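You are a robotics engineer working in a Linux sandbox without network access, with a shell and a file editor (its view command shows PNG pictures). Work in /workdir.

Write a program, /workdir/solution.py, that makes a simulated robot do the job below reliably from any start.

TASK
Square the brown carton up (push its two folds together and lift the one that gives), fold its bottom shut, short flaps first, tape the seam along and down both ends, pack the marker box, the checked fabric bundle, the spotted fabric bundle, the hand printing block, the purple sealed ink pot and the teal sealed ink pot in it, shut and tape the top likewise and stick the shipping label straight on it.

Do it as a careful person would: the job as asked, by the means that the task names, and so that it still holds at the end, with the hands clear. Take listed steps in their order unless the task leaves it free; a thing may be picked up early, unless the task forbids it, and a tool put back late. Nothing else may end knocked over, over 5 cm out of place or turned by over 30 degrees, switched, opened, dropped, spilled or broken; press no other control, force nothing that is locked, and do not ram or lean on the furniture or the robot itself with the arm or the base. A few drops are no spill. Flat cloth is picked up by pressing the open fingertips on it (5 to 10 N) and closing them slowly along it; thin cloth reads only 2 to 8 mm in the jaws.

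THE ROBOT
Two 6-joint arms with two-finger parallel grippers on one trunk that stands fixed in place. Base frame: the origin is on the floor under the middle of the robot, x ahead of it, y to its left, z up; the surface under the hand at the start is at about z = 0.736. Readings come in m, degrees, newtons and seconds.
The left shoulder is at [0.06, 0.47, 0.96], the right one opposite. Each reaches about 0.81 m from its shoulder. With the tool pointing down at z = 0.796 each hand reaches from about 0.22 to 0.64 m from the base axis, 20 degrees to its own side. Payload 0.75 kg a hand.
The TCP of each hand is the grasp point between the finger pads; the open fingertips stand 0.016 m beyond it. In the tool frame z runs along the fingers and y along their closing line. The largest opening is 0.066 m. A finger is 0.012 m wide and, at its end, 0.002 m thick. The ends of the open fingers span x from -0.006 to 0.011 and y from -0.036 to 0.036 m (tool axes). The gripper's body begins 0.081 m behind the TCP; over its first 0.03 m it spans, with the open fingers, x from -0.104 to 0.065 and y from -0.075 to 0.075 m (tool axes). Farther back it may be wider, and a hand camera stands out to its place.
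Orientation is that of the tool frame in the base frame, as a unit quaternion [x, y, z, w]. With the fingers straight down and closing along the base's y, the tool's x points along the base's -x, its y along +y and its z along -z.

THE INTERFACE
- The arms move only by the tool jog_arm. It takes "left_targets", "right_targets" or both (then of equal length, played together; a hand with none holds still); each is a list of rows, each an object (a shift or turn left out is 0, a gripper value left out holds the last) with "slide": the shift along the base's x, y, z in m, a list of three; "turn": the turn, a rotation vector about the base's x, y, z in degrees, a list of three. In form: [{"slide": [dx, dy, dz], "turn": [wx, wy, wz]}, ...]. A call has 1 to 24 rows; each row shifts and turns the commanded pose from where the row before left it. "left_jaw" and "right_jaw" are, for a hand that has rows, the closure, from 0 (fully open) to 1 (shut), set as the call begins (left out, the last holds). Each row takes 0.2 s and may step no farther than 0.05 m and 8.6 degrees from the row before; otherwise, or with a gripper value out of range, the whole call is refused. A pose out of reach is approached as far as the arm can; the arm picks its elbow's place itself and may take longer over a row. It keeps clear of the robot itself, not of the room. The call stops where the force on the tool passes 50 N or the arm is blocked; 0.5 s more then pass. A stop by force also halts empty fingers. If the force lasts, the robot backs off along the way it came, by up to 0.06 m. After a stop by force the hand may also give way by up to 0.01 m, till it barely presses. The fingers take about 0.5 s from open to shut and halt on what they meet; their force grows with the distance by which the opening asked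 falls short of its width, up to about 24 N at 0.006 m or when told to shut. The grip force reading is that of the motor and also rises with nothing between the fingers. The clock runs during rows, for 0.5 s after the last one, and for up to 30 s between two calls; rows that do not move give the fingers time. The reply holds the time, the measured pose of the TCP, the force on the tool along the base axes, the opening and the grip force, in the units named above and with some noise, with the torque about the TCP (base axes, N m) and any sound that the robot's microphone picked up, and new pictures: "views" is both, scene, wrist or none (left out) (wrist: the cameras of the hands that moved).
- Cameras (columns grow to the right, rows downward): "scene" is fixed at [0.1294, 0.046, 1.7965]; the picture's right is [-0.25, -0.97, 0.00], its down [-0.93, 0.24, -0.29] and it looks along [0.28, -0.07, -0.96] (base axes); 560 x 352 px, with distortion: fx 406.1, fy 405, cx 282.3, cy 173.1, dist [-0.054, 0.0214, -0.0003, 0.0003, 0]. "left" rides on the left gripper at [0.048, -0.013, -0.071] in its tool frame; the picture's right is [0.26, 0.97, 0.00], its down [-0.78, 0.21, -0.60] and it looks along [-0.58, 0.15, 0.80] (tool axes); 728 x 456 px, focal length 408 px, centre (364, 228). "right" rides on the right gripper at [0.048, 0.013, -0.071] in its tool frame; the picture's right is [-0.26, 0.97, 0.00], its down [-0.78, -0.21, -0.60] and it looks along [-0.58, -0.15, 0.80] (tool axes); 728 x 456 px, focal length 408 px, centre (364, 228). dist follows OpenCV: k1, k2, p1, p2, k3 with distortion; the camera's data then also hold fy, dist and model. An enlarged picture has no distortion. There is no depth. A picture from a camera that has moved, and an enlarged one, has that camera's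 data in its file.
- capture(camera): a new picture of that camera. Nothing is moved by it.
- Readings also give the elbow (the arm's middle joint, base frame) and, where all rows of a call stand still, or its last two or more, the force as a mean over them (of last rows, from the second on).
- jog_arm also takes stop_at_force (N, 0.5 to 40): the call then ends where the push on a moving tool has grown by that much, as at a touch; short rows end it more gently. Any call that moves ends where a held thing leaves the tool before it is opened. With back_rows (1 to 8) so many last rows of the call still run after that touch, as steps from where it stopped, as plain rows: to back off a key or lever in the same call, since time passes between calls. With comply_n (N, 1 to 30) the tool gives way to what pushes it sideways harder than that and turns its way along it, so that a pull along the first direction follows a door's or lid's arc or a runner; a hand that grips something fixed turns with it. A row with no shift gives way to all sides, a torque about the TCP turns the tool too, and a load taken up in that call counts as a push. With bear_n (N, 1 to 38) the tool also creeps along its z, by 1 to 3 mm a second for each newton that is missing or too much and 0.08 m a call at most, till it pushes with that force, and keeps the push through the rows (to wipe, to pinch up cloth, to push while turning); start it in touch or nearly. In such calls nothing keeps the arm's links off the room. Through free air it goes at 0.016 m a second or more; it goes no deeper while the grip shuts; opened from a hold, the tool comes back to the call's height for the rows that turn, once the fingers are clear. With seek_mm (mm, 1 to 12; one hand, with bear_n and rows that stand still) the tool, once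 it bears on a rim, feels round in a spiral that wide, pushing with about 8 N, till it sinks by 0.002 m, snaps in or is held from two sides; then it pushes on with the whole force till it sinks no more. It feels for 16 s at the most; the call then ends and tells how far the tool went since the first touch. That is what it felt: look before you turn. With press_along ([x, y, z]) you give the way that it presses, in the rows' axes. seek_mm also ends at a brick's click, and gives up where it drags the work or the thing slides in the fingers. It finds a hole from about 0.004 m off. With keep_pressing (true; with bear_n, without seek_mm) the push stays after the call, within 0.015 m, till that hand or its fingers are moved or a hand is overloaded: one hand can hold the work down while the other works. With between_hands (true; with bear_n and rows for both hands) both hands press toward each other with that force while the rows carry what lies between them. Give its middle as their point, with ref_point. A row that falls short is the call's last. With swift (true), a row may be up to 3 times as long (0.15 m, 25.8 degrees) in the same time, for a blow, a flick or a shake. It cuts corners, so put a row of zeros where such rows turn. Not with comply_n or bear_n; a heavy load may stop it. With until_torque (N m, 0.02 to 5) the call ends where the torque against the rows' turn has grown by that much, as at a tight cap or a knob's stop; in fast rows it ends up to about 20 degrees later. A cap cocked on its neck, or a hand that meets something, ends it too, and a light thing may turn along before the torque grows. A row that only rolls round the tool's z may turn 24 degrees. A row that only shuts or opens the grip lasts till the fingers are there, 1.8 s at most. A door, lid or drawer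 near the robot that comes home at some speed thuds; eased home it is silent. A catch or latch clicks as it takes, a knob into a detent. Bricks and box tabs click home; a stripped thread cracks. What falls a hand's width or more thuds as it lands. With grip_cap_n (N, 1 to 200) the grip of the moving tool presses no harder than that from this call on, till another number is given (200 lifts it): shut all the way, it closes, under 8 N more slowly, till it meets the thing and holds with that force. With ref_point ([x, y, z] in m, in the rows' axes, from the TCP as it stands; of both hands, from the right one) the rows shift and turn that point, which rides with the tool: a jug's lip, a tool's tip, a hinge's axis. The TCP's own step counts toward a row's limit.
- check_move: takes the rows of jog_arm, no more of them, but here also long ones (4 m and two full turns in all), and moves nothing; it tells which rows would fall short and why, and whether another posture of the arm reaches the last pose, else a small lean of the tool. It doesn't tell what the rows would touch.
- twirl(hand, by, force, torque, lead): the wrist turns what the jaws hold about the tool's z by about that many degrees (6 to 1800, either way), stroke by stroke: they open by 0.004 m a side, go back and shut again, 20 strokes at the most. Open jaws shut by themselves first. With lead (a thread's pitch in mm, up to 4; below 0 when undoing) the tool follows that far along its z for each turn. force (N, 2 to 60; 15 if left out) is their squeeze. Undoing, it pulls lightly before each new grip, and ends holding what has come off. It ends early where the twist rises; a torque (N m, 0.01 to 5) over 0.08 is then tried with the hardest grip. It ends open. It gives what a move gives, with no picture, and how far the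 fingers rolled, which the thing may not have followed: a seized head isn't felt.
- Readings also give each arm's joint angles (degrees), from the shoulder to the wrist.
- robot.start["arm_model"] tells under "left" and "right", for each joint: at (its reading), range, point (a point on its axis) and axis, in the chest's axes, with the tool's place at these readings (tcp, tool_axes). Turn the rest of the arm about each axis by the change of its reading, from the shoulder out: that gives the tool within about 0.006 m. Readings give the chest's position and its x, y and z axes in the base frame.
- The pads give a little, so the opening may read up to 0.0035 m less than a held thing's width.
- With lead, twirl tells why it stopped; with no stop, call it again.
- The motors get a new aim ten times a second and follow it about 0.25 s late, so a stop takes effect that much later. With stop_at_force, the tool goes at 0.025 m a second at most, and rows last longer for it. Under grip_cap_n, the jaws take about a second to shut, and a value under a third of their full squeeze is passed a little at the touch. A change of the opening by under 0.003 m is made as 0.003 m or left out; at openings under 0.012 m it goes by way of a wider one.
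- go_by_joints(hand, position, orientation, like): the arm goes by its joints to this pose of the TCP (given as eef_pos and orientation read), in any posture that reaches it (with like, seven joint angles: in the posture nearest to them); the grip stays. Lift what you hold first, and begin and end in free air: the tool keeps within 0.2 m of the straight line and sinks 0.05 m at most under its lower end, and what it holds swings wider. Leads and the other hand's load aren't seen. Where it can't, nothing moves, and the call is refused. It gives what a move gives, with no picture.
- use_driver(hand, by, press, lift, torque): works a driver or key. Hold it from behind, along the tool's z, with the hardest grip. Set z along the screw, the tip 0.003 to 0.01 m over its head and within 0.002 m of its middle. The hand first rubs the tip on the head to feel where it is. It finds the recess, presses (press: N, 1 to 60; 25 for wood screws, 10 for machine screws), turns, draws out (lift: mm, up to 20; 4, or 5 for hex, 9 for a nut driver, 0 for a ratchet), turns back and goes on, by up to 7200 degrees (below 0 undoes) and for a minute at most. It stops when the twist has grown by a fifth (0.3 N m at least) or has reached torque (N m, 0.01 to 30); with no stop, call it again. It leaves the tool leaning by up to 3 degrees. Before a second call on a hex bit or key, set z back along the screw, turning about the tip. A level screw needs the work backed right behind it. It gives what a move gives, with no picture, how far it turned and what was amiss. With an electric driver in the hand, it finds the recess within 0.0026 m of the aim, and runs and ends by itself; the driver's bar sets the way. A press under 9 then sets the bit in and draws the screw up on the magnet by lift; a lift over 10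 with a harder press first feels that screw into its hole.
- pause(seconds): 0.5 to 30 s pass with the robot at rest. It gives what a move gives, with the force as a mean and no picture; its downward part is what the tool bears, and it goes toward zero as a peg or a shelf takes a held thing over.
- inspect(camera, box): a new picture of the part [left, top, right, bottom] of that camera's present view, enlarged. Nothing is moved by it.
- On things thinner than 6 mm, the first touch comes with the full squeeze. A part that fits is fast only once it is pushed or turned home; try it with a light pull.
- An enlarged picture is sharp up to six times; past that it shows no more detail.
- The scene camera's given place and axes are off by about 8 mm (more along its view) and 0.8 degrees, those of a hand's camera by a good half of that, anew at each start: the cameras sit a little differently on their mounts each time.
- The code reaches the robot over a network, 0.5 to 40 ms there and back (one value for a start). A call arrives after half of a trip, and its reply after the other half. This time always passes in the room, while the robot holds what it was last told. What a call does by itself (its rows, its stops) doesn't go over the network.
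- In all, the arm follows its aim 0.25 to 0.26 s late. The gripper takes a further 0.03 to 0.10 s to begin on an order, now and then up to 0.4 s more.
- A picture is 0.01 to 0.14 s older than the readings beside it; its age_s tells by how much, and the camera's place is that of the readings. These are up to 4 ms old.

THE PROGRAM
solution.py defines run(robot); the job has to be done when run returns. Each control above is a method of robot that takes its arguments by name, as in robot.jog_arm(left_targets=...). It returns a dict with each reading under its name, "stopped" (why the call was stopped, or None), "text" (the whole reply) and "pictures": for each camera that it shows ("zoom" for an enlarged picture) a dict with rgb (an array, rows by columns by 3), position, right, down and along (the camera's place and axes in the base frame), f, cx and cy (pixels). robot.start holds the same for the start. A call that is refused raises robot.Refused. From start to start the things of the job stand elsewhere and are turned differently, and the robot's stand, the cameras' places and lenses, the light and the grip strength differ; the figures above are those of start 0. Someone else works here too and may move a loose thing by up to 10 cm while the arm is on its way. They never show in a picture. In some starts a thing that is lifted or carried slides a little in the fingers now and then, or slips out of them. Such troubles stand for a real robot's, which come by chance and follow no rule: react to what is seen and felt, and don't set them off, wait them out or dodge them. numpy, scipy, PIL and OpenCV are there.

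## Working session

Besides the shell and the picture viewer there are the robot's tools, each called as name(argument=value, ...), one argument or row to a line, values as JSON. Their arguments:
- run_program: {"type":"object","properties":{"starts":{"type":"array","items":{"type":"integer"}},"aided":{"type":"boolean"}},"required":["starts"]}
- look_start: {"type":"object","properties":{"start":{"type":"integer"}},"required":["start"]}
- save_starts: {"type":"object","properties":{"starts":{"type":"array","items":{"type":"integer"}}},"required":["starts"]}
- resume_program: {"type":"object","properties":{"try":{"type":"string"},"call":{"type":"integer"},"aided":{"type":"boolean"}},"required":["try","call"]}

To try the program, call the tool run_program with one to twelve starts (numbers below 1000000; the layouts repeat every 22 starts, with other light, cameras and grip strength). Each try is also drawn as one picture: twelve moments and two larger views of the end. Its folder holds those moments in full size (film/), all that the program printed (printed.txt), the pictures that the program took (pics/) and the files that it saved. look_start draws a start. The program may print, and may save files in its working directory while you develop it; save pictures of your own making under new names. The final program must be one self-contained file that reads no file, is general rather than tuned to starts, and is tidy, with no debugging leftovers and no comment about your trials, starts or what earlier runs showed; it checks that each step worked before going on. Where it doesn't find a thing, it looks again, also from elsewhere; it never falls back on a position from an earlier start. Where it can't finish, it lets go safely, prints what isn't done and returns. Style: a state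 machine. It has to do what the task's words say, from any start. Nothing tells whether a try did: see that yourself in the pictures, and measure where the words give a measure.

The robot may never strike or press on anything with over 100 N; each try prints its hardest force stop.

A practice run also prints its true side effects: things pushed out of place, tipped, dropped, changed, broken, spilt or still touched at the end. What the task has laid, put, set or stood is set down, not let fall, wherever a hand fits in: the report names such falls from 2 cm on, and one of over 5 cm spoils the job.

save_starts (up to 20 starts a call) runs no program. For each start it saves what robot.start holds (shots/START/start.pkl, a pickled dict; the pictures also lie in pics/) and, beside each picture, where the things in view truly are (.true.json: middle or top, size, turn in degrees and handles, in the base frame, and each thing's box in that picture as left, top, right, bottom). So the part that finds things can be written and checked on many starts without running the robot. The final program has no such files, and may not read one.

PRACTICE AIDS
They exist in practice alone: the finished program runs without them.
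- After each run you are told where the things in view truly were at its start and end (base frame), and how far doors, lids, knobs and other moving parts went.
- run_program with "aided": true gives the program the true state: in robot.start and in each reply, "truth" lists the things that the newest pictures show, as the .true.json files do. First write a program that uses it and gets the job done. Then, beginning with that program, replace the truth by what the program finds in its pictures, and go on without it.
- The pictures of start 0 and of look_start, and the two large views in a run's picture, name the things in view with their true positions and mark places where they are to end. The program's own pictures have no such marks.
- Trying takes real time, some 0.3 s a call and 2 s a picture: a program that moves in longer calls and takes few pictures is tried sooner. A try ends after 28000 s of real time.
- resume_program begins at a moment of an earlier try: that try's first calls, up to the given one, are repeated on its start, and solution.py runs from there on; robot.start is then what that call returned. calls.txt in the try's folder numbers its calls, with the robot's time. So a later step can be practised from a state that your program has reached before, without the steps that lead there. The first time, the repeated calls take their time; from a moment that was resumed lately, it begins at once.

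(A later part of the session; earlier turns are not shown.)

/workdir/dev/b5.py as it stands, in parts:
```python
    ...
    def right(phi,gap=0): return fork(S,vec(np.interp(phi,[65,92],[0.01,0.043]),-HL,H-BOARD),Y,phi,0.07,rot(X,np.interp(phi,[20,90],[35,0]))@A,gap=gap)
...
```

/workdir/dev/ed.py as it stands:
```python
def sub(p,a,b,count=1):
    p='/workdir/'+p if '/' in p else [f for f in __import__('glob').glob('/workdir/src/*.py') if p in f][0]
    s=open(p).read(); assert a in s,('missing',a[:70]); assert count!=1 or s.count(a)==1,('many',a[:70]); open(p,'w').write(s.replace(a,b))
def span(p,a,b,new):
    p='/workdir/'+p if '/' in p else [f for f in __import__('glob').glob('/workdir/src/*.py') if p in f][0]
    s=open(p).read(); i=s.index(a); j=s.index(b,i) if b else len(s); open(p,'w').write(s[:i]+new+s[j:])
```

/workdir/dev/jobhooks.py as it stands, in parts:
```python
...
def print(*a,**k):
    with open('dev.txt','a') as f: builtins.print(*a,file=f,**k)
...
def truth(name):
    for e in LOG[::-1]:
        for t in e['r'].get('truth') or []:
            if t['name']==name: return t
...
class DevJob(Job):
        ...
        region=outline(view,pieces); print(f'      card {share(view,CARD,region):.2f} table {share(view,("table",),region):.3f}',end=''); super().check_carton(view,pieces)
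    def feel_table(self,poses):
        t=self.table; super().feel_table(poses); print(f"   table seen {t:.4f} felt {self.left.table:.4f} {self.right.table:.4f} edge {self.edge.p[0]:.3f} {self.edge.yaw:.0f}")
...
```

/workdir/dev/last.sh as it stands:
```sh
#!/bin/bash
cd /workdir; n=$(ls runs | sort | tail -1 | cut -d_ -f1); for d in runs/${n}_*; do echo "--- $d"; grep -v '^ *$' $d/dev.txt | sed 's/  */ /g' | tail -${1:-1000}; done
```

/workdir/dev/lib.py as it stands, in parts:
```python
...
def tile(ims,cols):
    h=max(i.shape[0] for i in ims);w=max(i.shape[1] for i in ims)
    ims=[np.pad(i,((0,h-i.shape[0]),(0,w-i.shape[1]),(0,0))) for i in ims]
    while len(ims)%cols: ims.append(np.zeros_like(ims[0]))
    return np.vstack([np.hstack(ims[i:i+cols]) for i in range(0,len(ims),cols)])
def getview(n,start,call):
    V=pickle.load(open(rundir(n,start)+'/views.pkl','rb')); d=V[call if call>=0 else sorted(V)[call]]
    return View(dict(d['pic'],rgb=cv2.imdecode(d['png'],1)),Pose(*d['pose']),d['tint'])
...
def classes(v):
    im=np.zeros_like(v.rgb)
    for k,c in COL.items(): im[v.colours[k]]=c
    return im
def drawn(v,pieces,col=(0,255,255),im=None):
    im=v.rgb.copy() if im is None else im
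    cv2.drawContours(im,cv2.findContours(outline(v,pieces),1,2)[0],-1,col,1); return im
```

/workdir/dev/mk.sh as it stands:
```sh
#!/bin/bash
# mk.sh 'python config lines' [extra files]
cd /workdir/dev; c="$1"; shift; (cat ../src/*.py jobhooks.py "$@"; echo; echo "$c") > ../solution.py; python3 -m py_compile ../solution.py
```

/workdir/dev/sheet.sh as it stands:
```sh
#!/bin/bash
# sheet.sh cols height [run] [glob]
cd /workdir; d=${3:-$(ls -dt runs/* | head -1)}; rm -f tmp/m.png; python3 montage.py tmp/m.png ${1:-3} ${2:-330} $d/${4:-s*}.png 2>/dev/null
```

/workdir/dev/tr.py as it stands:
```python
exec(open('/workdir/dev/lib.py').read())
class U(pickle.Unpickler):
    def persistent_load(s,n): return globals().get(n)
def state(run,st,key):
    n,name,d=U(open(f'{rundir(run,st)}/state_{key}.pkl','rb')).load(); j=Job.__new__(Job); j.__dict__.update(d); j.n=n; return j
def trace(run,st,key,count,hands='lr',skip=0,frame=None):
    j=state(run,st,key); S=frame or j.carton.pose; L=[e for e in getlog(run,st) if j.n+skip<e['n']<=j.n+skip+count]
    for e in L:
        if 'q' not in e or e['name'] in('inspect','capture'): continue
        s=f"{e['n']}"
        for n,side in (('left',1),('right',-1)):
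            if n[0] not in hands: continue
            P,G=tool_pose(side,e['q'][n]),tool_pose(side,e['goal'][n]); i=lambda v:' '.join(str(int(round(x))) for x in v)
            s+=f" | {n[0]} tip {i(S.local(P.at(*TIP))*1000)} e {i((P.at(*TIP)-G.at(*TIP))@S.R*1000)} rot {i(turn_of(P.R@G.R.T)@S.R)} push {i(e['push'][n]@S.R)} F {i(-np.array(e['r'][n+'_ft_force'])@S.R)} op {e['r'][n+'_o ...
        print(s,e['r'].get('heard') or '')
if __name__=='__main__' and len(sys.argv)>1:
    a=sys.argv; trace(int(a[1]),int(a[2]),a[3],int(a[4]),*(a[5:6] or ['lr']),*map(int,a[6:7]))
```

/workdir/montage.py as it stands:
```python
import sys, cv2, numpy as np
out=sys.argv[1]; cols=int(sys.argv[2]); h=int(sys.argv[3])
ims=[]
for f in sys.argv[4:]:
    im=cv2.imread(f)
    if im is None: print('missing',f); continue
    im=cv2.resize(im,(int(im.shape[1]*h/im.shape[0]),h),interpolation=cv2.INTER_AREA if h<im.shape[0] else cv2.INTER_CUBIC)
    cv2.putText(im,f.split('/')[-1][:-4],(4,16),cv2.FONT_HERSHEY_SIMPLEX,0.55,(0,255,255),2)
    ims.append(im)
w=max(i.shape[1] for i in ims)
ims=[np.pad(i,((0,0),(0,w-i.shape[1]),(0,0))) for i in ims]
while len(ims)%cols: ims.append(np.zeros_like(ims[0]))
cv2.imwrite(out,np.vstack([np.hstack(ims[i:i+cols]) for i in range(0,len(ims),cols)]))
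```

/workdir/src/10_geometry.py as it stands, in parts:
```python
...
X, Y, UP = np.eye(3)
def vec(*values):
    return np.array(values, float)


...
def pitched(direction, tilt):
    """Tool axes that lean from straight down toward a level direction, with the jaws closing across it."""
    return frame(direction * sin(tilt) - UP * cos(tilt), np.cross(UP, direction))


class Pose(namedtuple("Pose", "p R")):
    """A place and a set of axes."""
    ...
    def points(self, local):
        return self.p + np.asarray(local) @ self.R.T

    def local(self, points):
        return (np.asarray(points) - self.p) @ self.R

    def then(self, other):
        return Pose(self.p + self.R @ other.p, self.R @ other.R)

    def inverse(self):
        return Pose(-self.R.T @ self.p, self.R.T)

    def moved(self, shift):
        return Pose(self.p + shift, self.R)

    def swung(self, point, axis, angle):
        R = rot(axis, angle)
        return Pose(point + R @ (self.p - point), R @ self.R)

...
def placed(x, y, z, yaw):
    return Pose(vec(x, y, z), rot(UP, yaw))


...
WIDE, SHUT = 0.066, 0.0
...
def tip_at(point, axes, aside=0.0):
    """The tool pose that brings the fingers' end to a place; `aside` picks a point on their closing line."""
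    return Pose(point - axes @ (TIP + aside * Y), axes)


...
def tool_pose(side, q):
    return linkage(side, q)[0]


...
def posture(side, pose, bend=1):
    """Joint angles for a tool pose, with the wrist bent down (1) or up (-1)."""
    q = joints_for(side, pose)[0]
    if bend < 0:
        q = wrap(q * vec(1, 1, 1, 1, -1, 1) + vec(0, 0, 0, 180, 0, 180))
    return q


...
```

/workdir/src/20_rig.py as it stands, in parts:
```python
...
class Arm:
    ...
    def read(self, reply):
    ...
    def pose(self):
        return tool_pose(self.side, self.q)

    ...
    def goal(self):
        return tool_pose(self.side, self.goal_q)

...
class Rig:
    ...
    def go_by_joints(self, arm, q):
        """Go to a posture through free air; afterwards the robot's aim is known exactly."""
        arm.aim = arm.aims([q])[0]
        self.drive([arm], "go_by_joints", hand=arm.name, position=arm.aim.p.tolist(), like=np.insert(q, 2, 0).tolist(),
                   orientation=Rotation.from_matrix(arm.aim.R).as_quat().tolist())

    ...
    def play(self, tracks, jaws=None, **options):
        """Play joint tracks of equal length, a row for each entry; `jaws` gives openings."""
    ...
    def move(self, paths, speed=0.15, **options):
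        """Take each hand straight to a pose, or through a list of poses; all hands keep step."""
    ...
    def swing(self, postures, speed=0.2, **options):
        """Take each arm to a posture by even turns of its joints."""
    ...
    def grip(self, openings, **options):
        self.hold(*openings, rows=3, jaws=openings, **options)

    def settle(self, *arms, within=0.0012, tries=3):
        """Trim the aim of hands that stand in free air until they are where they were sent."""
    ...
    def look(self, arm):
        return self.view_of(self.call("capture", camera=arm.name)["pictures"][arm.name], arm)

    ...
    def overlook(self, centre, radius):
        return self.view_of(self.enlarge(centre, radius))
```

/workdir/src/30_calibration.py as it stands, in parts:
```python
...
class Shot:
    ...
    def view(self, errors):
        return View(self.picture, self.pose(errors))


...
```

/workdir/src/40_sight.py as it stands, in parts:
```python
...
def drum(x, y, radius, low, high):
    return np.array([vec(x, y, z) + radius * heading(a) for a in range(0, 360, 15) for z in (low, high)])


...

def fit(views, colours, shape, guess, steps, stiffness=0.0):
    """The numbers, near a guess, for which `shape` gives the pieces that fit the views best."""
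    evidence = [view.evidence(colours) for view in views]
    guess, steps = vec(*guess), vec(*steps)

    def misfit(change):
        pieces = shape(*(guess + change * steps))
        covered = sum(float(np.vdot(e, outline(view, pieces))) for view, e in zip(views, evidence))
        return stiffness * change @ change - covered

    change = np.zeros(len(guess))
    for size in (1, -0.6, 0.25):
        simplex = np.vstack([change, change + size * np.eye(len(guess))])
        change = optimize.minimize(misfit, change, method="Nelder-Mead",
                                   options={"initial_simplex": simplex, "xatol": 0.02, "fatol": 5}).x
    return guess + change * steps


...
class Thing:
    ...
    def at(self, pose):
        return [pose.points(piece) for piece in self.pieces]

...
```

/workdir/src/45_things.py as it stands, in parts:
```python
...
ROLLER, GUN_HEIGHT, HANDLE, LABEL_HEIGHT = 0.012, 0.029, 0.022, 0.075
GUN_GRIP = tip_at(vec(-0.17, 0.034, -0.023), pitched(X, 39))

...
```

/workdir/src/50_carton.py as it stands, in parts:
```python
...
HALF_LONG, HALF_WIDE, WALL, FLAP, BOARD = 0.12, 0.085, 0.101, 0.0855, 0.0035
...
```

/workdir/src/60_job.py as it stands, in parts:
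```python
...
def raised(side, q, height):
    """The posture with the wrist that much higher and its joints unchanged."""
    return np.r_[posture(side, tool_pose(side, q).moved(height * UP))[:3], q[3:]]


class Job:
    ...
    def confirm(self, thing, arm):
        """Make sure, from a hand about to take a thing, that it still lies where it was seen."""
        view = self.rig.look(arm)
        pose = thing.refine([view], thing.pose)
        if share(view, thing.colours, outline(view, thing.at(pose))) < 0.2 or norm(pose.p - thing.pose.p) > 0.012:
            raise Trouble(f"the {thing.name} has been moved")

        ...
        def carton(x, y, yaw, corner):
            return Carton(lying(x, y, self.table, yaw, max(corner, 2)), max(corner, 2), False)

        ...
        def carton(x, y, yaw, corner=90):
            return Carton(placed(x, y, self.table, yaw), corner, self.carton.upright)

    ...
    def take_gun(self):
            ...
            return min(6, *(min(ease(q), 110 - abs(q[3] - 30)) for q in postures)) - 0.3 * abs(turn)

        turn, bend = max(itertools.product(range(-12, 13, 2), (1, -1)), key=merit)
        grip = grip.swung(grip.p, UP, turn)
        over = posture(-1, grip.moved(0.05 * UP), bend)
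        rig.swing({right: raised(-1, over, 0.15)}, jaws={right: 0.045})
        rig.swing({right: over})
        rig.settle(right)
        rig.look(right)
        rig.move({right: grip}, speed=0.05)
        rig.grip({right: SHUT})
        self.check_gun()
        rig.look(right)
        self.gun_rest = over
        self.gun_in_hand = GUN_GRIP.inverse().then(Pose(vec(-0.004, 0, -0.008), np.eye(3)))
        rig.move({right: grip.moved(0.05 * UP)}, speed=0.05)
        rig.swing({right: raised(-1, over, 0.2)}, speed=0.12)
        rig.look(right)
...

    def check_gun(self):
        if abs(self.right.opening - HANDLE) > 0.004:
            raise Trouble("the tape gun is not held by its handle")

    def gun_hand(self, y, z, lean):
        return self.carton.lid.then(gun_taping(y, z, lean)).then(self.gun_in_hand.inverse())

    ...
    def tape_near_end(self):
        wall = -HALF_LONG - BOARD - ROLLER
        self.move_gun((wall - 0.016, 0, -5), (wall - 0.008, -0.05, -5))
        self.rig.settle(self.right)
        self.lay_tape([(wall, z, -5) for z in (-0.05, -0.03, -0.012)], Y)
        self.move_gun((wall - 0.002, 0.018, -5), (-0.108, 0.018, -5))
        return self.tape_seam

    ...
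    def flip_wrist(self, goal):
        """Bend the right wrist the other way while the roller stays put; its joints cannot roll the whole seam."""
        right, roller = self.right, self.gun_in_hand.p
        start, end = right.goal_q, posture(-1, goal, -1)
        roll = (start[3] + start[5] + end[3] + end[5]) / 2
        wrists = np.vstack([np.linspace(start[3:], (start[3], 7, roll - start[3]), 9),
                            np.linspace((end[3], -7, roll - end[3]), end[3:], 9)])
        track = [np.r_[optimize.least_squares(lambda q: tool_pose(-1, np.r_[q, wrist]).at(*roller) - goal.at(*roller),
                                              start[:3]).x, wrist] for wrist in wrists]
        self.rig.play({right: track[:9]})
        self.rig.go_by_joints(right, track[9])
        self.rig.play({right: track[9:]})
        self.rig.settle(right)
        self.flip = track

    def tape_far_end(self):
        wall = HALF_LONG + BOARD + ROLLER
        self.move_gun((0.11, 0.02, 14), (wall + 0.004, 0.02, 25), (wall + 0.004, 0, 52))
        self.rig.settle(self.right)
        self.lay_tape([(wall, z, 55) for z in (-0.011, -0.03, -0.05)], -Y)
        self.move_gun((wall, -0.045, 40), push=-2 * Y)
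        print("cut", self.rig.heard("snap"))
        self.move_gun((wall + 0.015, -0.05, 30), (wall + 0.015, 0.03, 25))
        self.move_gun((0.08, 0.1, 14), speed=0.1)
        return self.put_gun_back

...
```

```bash
cd /workdir; sed -n '/^def tool(y/,/^def put_gun/p;/^def main/,$p' runs/064_start0/solution.py | cut -c1-260; grep -A8 "^def gun_upright\|^def gun_grasp" runs/064_start0/solution.py| cut -c1-200; cat runs/064_start0/dev.txt runs/064_start0/printed.txt 2>/dev/null | sed 's/  */ /g' | cut -c1-170 | head -24
```

```text
def tool(y,z,lean,x=0,skew=0): return S.then(gun_upright(vec(x,y+0.024*sin(skew),TOP+z),heading(90+skew),lean)).then(HG.inverse())
def roller(tag):
    P=S.inverse().then(R.pose.then(HG)); print(len(LOG),tag,'roller',np.round((P.p-UP*TOP)*1000,1),'lean',round(atan2(-P.R[1,0],-P.R[2,0]),1),'op',round(R.opening*1000,1),'q2',round(R.q[2]),'F',np.round(rig.reply['right_ft_force']@S.R),'roll Nm %.2f'%roll_torq
def gunerr():
    t=truth('red tape gun'); print('   gun err',np.round((np.array(t['centre'])-R.pose.then(HG).at(-0.1415,0.0505,0))@S.R*1000),t['yaw'],t['tilt'],[x['name'] for x in truths() if 'tape' in x['name']])
def go(y,z,lean,F=(0,0,0),speed=0.04,x=0,skew=0):
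    R.push_point=HG.p; R.push=S.R@vec(*F); rig.move({R:tool(y,z,lean,x,skew)},speed=speed)
def fix_droop():
    global HG
    d=truth('red tape gun')['tilt']-90; HG=HG.swung(vec(0,0,0),HG.R[:,1],d); print('droop more',d)
def roll_torque():
    qa=joints_for(-1,R.aim,R.read_q)[0]; load=weight_torques(-1,R.q); d=qa-R.read_q+Arm.SAG[0]+Arm.SAG[1]*load
    return np.radians(d[5])*9.5
def put_gun():
def main(robot):
    setup(robot,51,168); T=TG
    qg=joints_for(-1,T.moved(UP*0.04),vec(20,20,140,30,-25,-10))[0]
    mid=np.r_[joints_for(-1,T.moved(UP*0.25))[0][:3],qg[3:]]
    rig.move({R:R.goal.moved(vec(-0.05,-0.1,0.05))},jaws={R:0.35}); print(R.q,mid)
    rig.go_by_joints(R,mid); rig.swing({R:qg}); rig.settle(R); rig.move({R:T},speed=0.05)
    rig.grip({R:1}); show(rig,'grip',R); print(R.q)
    rig.move({R:T.moved(UP*0.03)},speed=0.05); wsnap(rig,'held',R)
    rig.swing({R:mid},speed=0.12)
    U=tool(-0.12,0.05,-5); q,m=joints_for(-1,U,vec(30,-15,105,160,-40,30)); print(q,m,R.q)
    rig.swing({R:q},speed=0.1); rig.settle(R); see('up'); wsnap(rig,'l',L); wsnap(rig,'r',R); gunerr()
    Y0=-END-RR
    go(Y0-0.012,0.02,-5); go(Y0-0.008,-0.075,-5); rig.settle(R); roller('near')
    for z in (-0.075,-0.05,-0.03,-0.012):
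        for f in (0,2,3.5,5):
            go(Y0,z,-5,(0,f,0)); 
            if ripped(): break
        roller(f'z {z} f {f}')
    go(Y0-0.002,0.018,-5); go(-0.108,0.018,-5)
    for y in (-0.108,-0.09):
        for f in (0,2,4,6,8):
            go(y,RR,-5,(0,0,-f))
            if ripped(): break
        roller(f'y {y} f {f}')
    for y in np.arange(-0.07,0.02,0.02): go(y,RR,-8,(0,0,-5)); roller('y')
    see('half'); wsnap(rig,'l',L); gunerr()
def gun_upright(roller,travel,lean=0):
    a=-UP*cos(lean)-travel*sin(lean); b=-travel*cos(lean)+UP*sin(lean)
    return Pose(np.asarray(roller,float),np.column_stack([a,b,np.cross(a,b)]))
def gun_grasp(G,tilt=25,a=-0.172):
    return tip_at(G.at(a,0.034,-0.023),pitched(G.R[:,0],tilt),x=0.0025)
def aim_camera(arm,target,dist,direction,tilt,roll=0):
    R=pitched(direction,tilt)@rot(UP,roll)
    cam=vec(0.048,-0.013*arm.side,-0.071); along=vec(-0.58,0.15*arm.side,0.80); down=vec(-0.78,0.21*arm.side,-0.6)
    d=unit(along-0.24*down)
    return Pose(target-R@(cam+d*dist),R)

def setup(robot,run,call,H=WALL+FLAP):
[ 0.4059 -0.1123 0.736 ] 11.0 90.8
[ 2.0407 14.7058 84.7279 48.5688 107.1631 -115.3895] [ 23.0183 -15.542 125.8059 38.5012 -19.2338 -21.9133]
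178 grip r [ 0.427 -0.361 0.758] e [ 2.9 -1. 1.9] [ 0.4 -0.4 -0.3] F [-5. -1. 9.] op 21.9
[ 22.6002 26.1368 139.6001 27.0987 -26.2431 -9.6213]
[ 32.8284 -14.6944 103.1139 159.8043 -43.5938 32.7156] 15.19566933333823 [ 22.6246 -15.0001 125.9532 38.591 -18.3172 -22.3439]
187 up th 90.8 [0.321, -0.13, 0.872] -79.0 90 lb=90 fb=90 bb=90 rb=90
 box [0. 0.] 0
 gun err [ 5. -1. 5.] 130.0 87 ['red tape gun']
192 near roller [ -1.3 -143.7 -75.6] lean -4.9 op 21.9 q2 125 F [-2. -2. -1.] roll Nm -0.00 
196 z -0.075 f 5 roller [ -0.7 -133.4 -74.5] lean -5.1 op 21.9 q2 124 F [-7. -9. -6.] roll Nm 0.53 
200 z -0.05 f 5 roller [ -1. -133.5 -51.3] lean -4.8 op 21.9 q2 121 F [ 5. -2. -9.] roll Nm 0.51 rip
204 z -0.03 f 5 roller [ -1.1 -133. -30.5] lean -5.0 op 21.9 q2 118 F [ 6. -1. -9.] roll Nm 0.54 rip
208 z -0.012 f 5 roller [ -3.1 -132.3 -13.3] lean -5.3 op 21.9 q2 115 F [ 1. -3. -10.] roll Nm 0.61 rip
213 y -0.108 f 4 roller [ -0.3 -109.1 8.3] lean -4.5 op 21.9 q2 110 F [-1. -2. 2.] roll Nm -0.27 rip
217 y -0.09 f 6 roller [ -1.1 -92. 8.4] lean -4.3 op 21.9 q2 108 F [-4. -2. -0.] roll Nm -0.28 rip
218 y roller [ -0.5 -75.3 8.5] lean -7.0 op 21.9 q2 108 F [1. 0. 6.] roll Nm -0.14 
219 y roller [ -1.7 -55.5 8.4] lean -7.1 op 21.9 q2 106 F [-6. -5. -4.] roll Nm 0.00 rip
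220 y roller [ 0.2 -35.9 8.3] lean -7.0 op 21.9 q2 105 F [-6. -6. -2.] roll Nm -0.20 rip
221 y roller [ 0.8 -14.7 8.4] lean -7.1 op 21.9 q2 102 F [-6. -7. -3.] roll Nm -0.19 rip
222 y roller [0.6 5.8 8.3] lean -7.1 op 21.9 q2 100 F [-6. -8. -3.] roll Nm -0.17 rip
223 half th 90.7 [0.32, -0.13, 0.872] -79.0 90 lb=90 fb=90 bb=90 rb=90 lt=-1
 box [-1. 0.] 0
 gun err [ 5. -1. 4.] 120.0 88 ['red tape gun']
```

```bash
cd /workdir; cat > tmp/a.py <<'E'
exec(open('/workdir/dev/cv.py').read())
j=state(80,1,'tape_near_end')
R,Lv,Z=[getview(80,1,n) for n in (209,210,211)]
TAPE=[drum(-0.1045, 0.059, 0.054, -0.024, 0.024),np.vstack([drum(0,0,0.012,-0.024,0.024),drum(-0.06,0.07,0.001,-0.024,0.024)])]
def held(droop,x,z): return GUN_GRIP.inverse().then(Pose(vec(x,0,z),np.eye(3)).swung(vec(-0.189,0,0),Y,droop))
def shape(*a): G=j.right.pose.then(held(*a)); return [G.points(p) for p in TAPE]
ims=[]
for views in ([Lv,Z],[Z],[R,Z],[R,Lv,Z]):
    a=fit(views,('tape',),shape,(4,0,0),(3,0.004,0.003),20); print(a,j.right.pose.then(held(*a)).local([0.593, -0.186, 1.084]))
    if len(ims)<3: ims+=[drawn(v,shape(*a),(255,255,255),classes(v)) for v in (R,Lv,Z)]
ims+=[drawn(v,shape(*a)) for v in (R,Lv,Z)]
out(cv2.resize(tile(ims,3),None,fx=0.75,fy=0.75))
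E
python3 tmp/a.py
```

```text
[ 7.3375  0.0011 -0.0066] [-0.1487  0.0506 -0.003 ]
[ 8.3789 -0.0033 -0.004 ] [-0.1441  0.0506 -0.0049]
[ 0.7049 -0.014  -0.0235] [-0.135   0.0506  0.0092]
[ 0.7707 -0.0131 -0.0238] [-0.1359  0.0506  0.0095]
```

View /workdir/tmp/m.png

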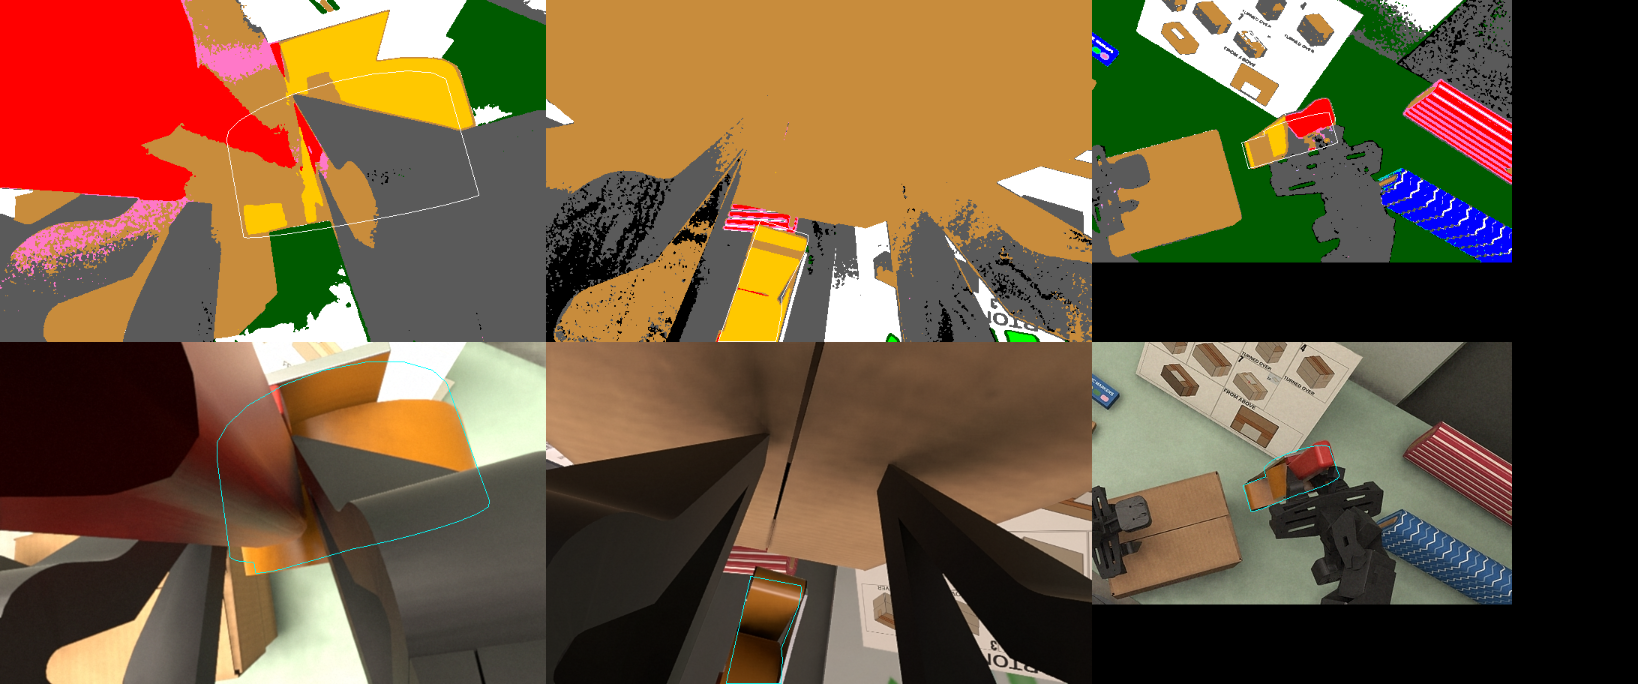

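```bash
cd /workdir; cat > tmp/e.py <<'E'
exec(open('/workdir/dev/ed.py').read())
sub('40_sight','''def fit(views, colours, shape, guess, steps, stiffness=0.0):
    """The numbers, near a guess, for which `shape` gives the pieces that fit the views best."""
    evidence = [view.evidence(colours) for view in views]''','''def fit(views, colours, shape, guess, steps, stiffness=0.0, doubt=0.0):
    """The numbers, near a guess, for which `shape` gives the pieces that fit the views best; `stiffness` is the
    cost of a step from the guess, and `doubt` that of each pixel covered."""
    evidence = [view.evidence(colours) - doubt for view in views]''')
sub('45_things','GUN_GRIP = tip_at(vec(-0.17, 0.034, -0.023), pitched(X, 39))','''GUN_GRIP = tip_at(vec(-0.169, 0.034, -0.024), pitched(X, 43))
GUN_TAPE = [drum(-0.1045, 0.059, 0.054, -0.024, 0.024),
            np.vstack([drum(0, 0, ROLLER, -0.024, 0.024), drum(-0.06, 0.07, 0.001, -0.024, 0.024)])]


def gun_held(droop=1.5, along=0.0, across=0.0):
    """The gun's pose in the tool frame, once it has turned and slid between the fingers."""
    return GUN_GRIP.inverse().then(placed(along, 0, across, 0).swung(vec(-0.224, 0, 0.012), Y, droop))''')
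span('60_job','        rig.look(right)\n        rig.move({right: grip}','    def check_gun','''        self.confirm(self.gun, right)
        rig.move({right: grip}, speed=0.05)
        rig.grip({right: SHUT})
        self.check_gun()
        self.gun_rest, self.gun_in_hand = over, gun_held()
        rig.move({right: grip.moved(0.05 * UP)}, speed=0.05)
        rig.swing({right: raised(-1, over, 0.2)}, speed=0.12)
        return self.tape_near_end

    def see_gun_in_hand(self):
        """Show the gun to the left hand and to the camera above, and find how it sits in the fingers."""
        rig, right = self.rig, self.right
        rig.swing({right: posture(-1, self.gun_hand(-0.17, 0.025, 0).moved(0.03 * self.carton.pose.R[:, 0]))}, speed=0.1)
        self.check_gun()
        views = [rig.look(self.left), rig.overlook(right.pose.at(*self.gun_in_hand.p), 0.15)]

        def tape(*slip):
            return [right.pose.then(gun_held(*slip)).points(piece) for piece in GUN_TAPE]

        slip = fit(views, ("tape",), tape, (1.5, 0, 0), (3, 0.004, 0.002), stiffness=30, doubt=0.25)
        print("slip", slip)
        self.gun_in_hand = gun_held(*slip)

''')
sub('60_job','        wall = -HALF_LONG - BOARD - ROLLER\n','        self.see_gun_in_hand()\n        wall = -HALF_LONG - BOARD - ROLLER\n')
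span('60_job','        wrists = np.vstack','    def tape_far_end','''        bends = start[3:], (start[3], 8, roll - start[3]), (start[3], -8, roll - start[3]), (end[3], -8, roll - end[3]), end[3:]
        wrists = np.vstack([np.linspace(*bends[:2], 8), np.linspace(*bends[2:4], 20), np.linspace(*bends[3:], 8)])
        track = [np.r_[optimize.least_squares(lambda q: tool_pose(-1, np.r_[q, wrist]).at(*roller) - goal.at(*roller),
                                              start[:3]).x, wrist] for wrist in wrists]
        self.rig.play({right: track[:8]})
        self.rig.go_by_joints(right, track[8])
        self.rig.play({right: track[8:]})
        self.rig.settle(right)

''')
s=open('/workdir/dev/jobhooks.py').read()
s=s.replace("    def feel_table(self,poses):","""    def see_gun_in_hand(self):
        super().see_gun_in_hand(); t=truth('red tape gun')
        if t: print('   gun err',np.round((self.right.pose.then(self.gun_in_hand).local(t['centre'])-(-0.1415,0.0505,-0.002))*1000),t['tilt'])
    def feel_table(self,poses):""")
open('/workdir/dev/jobhooks.py','w').write(s)
E
python3 tmp/e.py; dev/mk.sh "SNAPS='all';RESUME=('078_start1','take_gun')"
```

```text
(no output)
```

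resume_program(
  try="078_start1",
  call=185,
  aided=true,
)

```text
start 1: the program ran to its end; ended at 377 s after 83 calls; force stops 0; side effects: none; picture: runs/081_start1/film.png
truly, at the start (base frame, m): brown carton middle [0.454, 0.067, 0.736], turned -85.0 degrees; marker box middle [0.611, 0.305, 0.744], turned -89.0 degrees; brown carton inside top [0.41, 0.064, 0.822], turned -85.0 degrees; checked fabric bundle middle [0.352, 0.35, 0.75], turned -80.0 degrees; spotted fabric bundle middle [0.496, 0.361, 0.75], turned -80.0 degrees; hand printing block middle [0.514, 0.263, 0.755], turned -77.0 degrees; sealed ink pot middle [0.335, 0.248, 0.754], turned -65.0 degrees; sealed ink pot middle [0.424, 0.255, 0.754], turned -65.0 degrees; shipping label middle [0.492, -0.471, 0.809], turned -85.0 degrees; brown carton back bottom flap middle [0.374, -0.11, 0.745], turned to 0.0 degrees (shut 90.0, open 0.0); brown carton back wall middle [0.468, -0.102, 0.745], turned to 178.0 degrees (shut 90.0, open 0.0); brown carton front bottom flap middle [0.361, 0.06, 0.736], turned to 0.0 degrees (shut 90.0, open 0.0); brown carton left bottom flap middle [0.362, 0.095, 0.743], turned to 0.0 degrees (shut 90.0, open 0.0); brown carton left wall middle [0.452, 0.102, 0.743], turned to 2.0 degrees (shut 90.0, open 0.0); brown carton back top flap middle [0.561, -0.095, 0.745], turned to 0.0 degrees (shut 90.0, open 0.0); tissue paper pack middle [0.536, 0.56, 0.749], turned -83.0 degrees
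truly, at the end (base frame, m): brown carton middle [0.366, -0.122, 0.87], turned -37.0 degrees; marker box middle [0.611, 0.305, 0.744], turned -89.0 degrees; brown carton inside top [0.417, -0.052, 0.915], turned -37.0 degrees; checked fabric bundle middle [0.352, 0.35, 0.75], turned -80.0 degrees; spotted fabric bundle middle [0.496, 0.361, 0.75], turned -80.0 degrees; hand printing block middle [0.514, 0.263, 0.755], turned -77.0 degrees; sealed ink pot middle [0.335, 0.248, 0.754], turned -65.0 degrees; sealed ink pot middle [0.424, 0.255, 0.754], turned -65.0 degrees; shipping label middle [0.492, -0.471, 0.809], turned -85.0 degrees; label feeder middle [0.518, -0.469, 0.771], turned -85.0 degrees
truly, parts that move: brown carton back bottom flap turns from 90 (shut) to 0 (open) degrees: 0 at the start, 0 to 90.3 on the way, 90.3 at the end; brown carton back wall turns from 90 (shut) to 0 (open) degrees: 178 at the start, 92.2 to 178 on the way, 92.3 at the end; brown carton front bottom flap turns from 90 (shut) to 0 (open) degrees: 0 at the start, 0 to 90.3 on the way, 90.2 at the end; brown carton left bottom flap turns from 90 (shut) to 0 (open) degrees: 0 at the start, 0 to 90 on the way, 90 at the end; brown carton left wall turns from 90 (shut) to 0 (open) degrees: 2 at the start, 2 to 87.8 on the way, 87.7 at the end; brown carton back top flap turns from 90 (shut) to 0 (open) degrees: 0 at the start, 0 to 0 on the way, 0 at the end; brown carton right bottom flap turns from 90 (shut) to 0 (open) degrees: 90 at the start, 90 to 90 on the way, 90 at the end; brown carton right wall turns from 90 (shut) to 0 (open) degrees: 87.8 at the start, 87.7 to 87.8 on the way, 87.7 at the end
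```

```bash
cd /workdir; dev/last.sh; dev/sheet.sh 3 330
```

```text
--- runs/081_start1
== 185 take_gun t=257 k=0.72
 lb90 bb90 fb90 rb90
== 200 tape_near_end t=276 k=0.72
slip [ 1.5182 -0.0005 -0.0015]
 gun err [-1. -0. -2.] 85
5 5 5 
 lb90 bb90 fb90 rb90
== 215 tape_seam t=296 k=0.72
5 5 5 5 5 5 5 
5 7 7 0 5 
 lb90 bb90 fb90 rb90
== 243 tape_far_end t=334 k=0.72
5 7 0 
cut True
 lb90 bb90 fb90 rb90
== 254 put_gun_back t=351 k=0.72
 card 0.97 table 0.018 267 seen [ 0.42 -0.054] 53 th 90/None err [ 1. -0. -1.] -0.4 t90 
end 268
```

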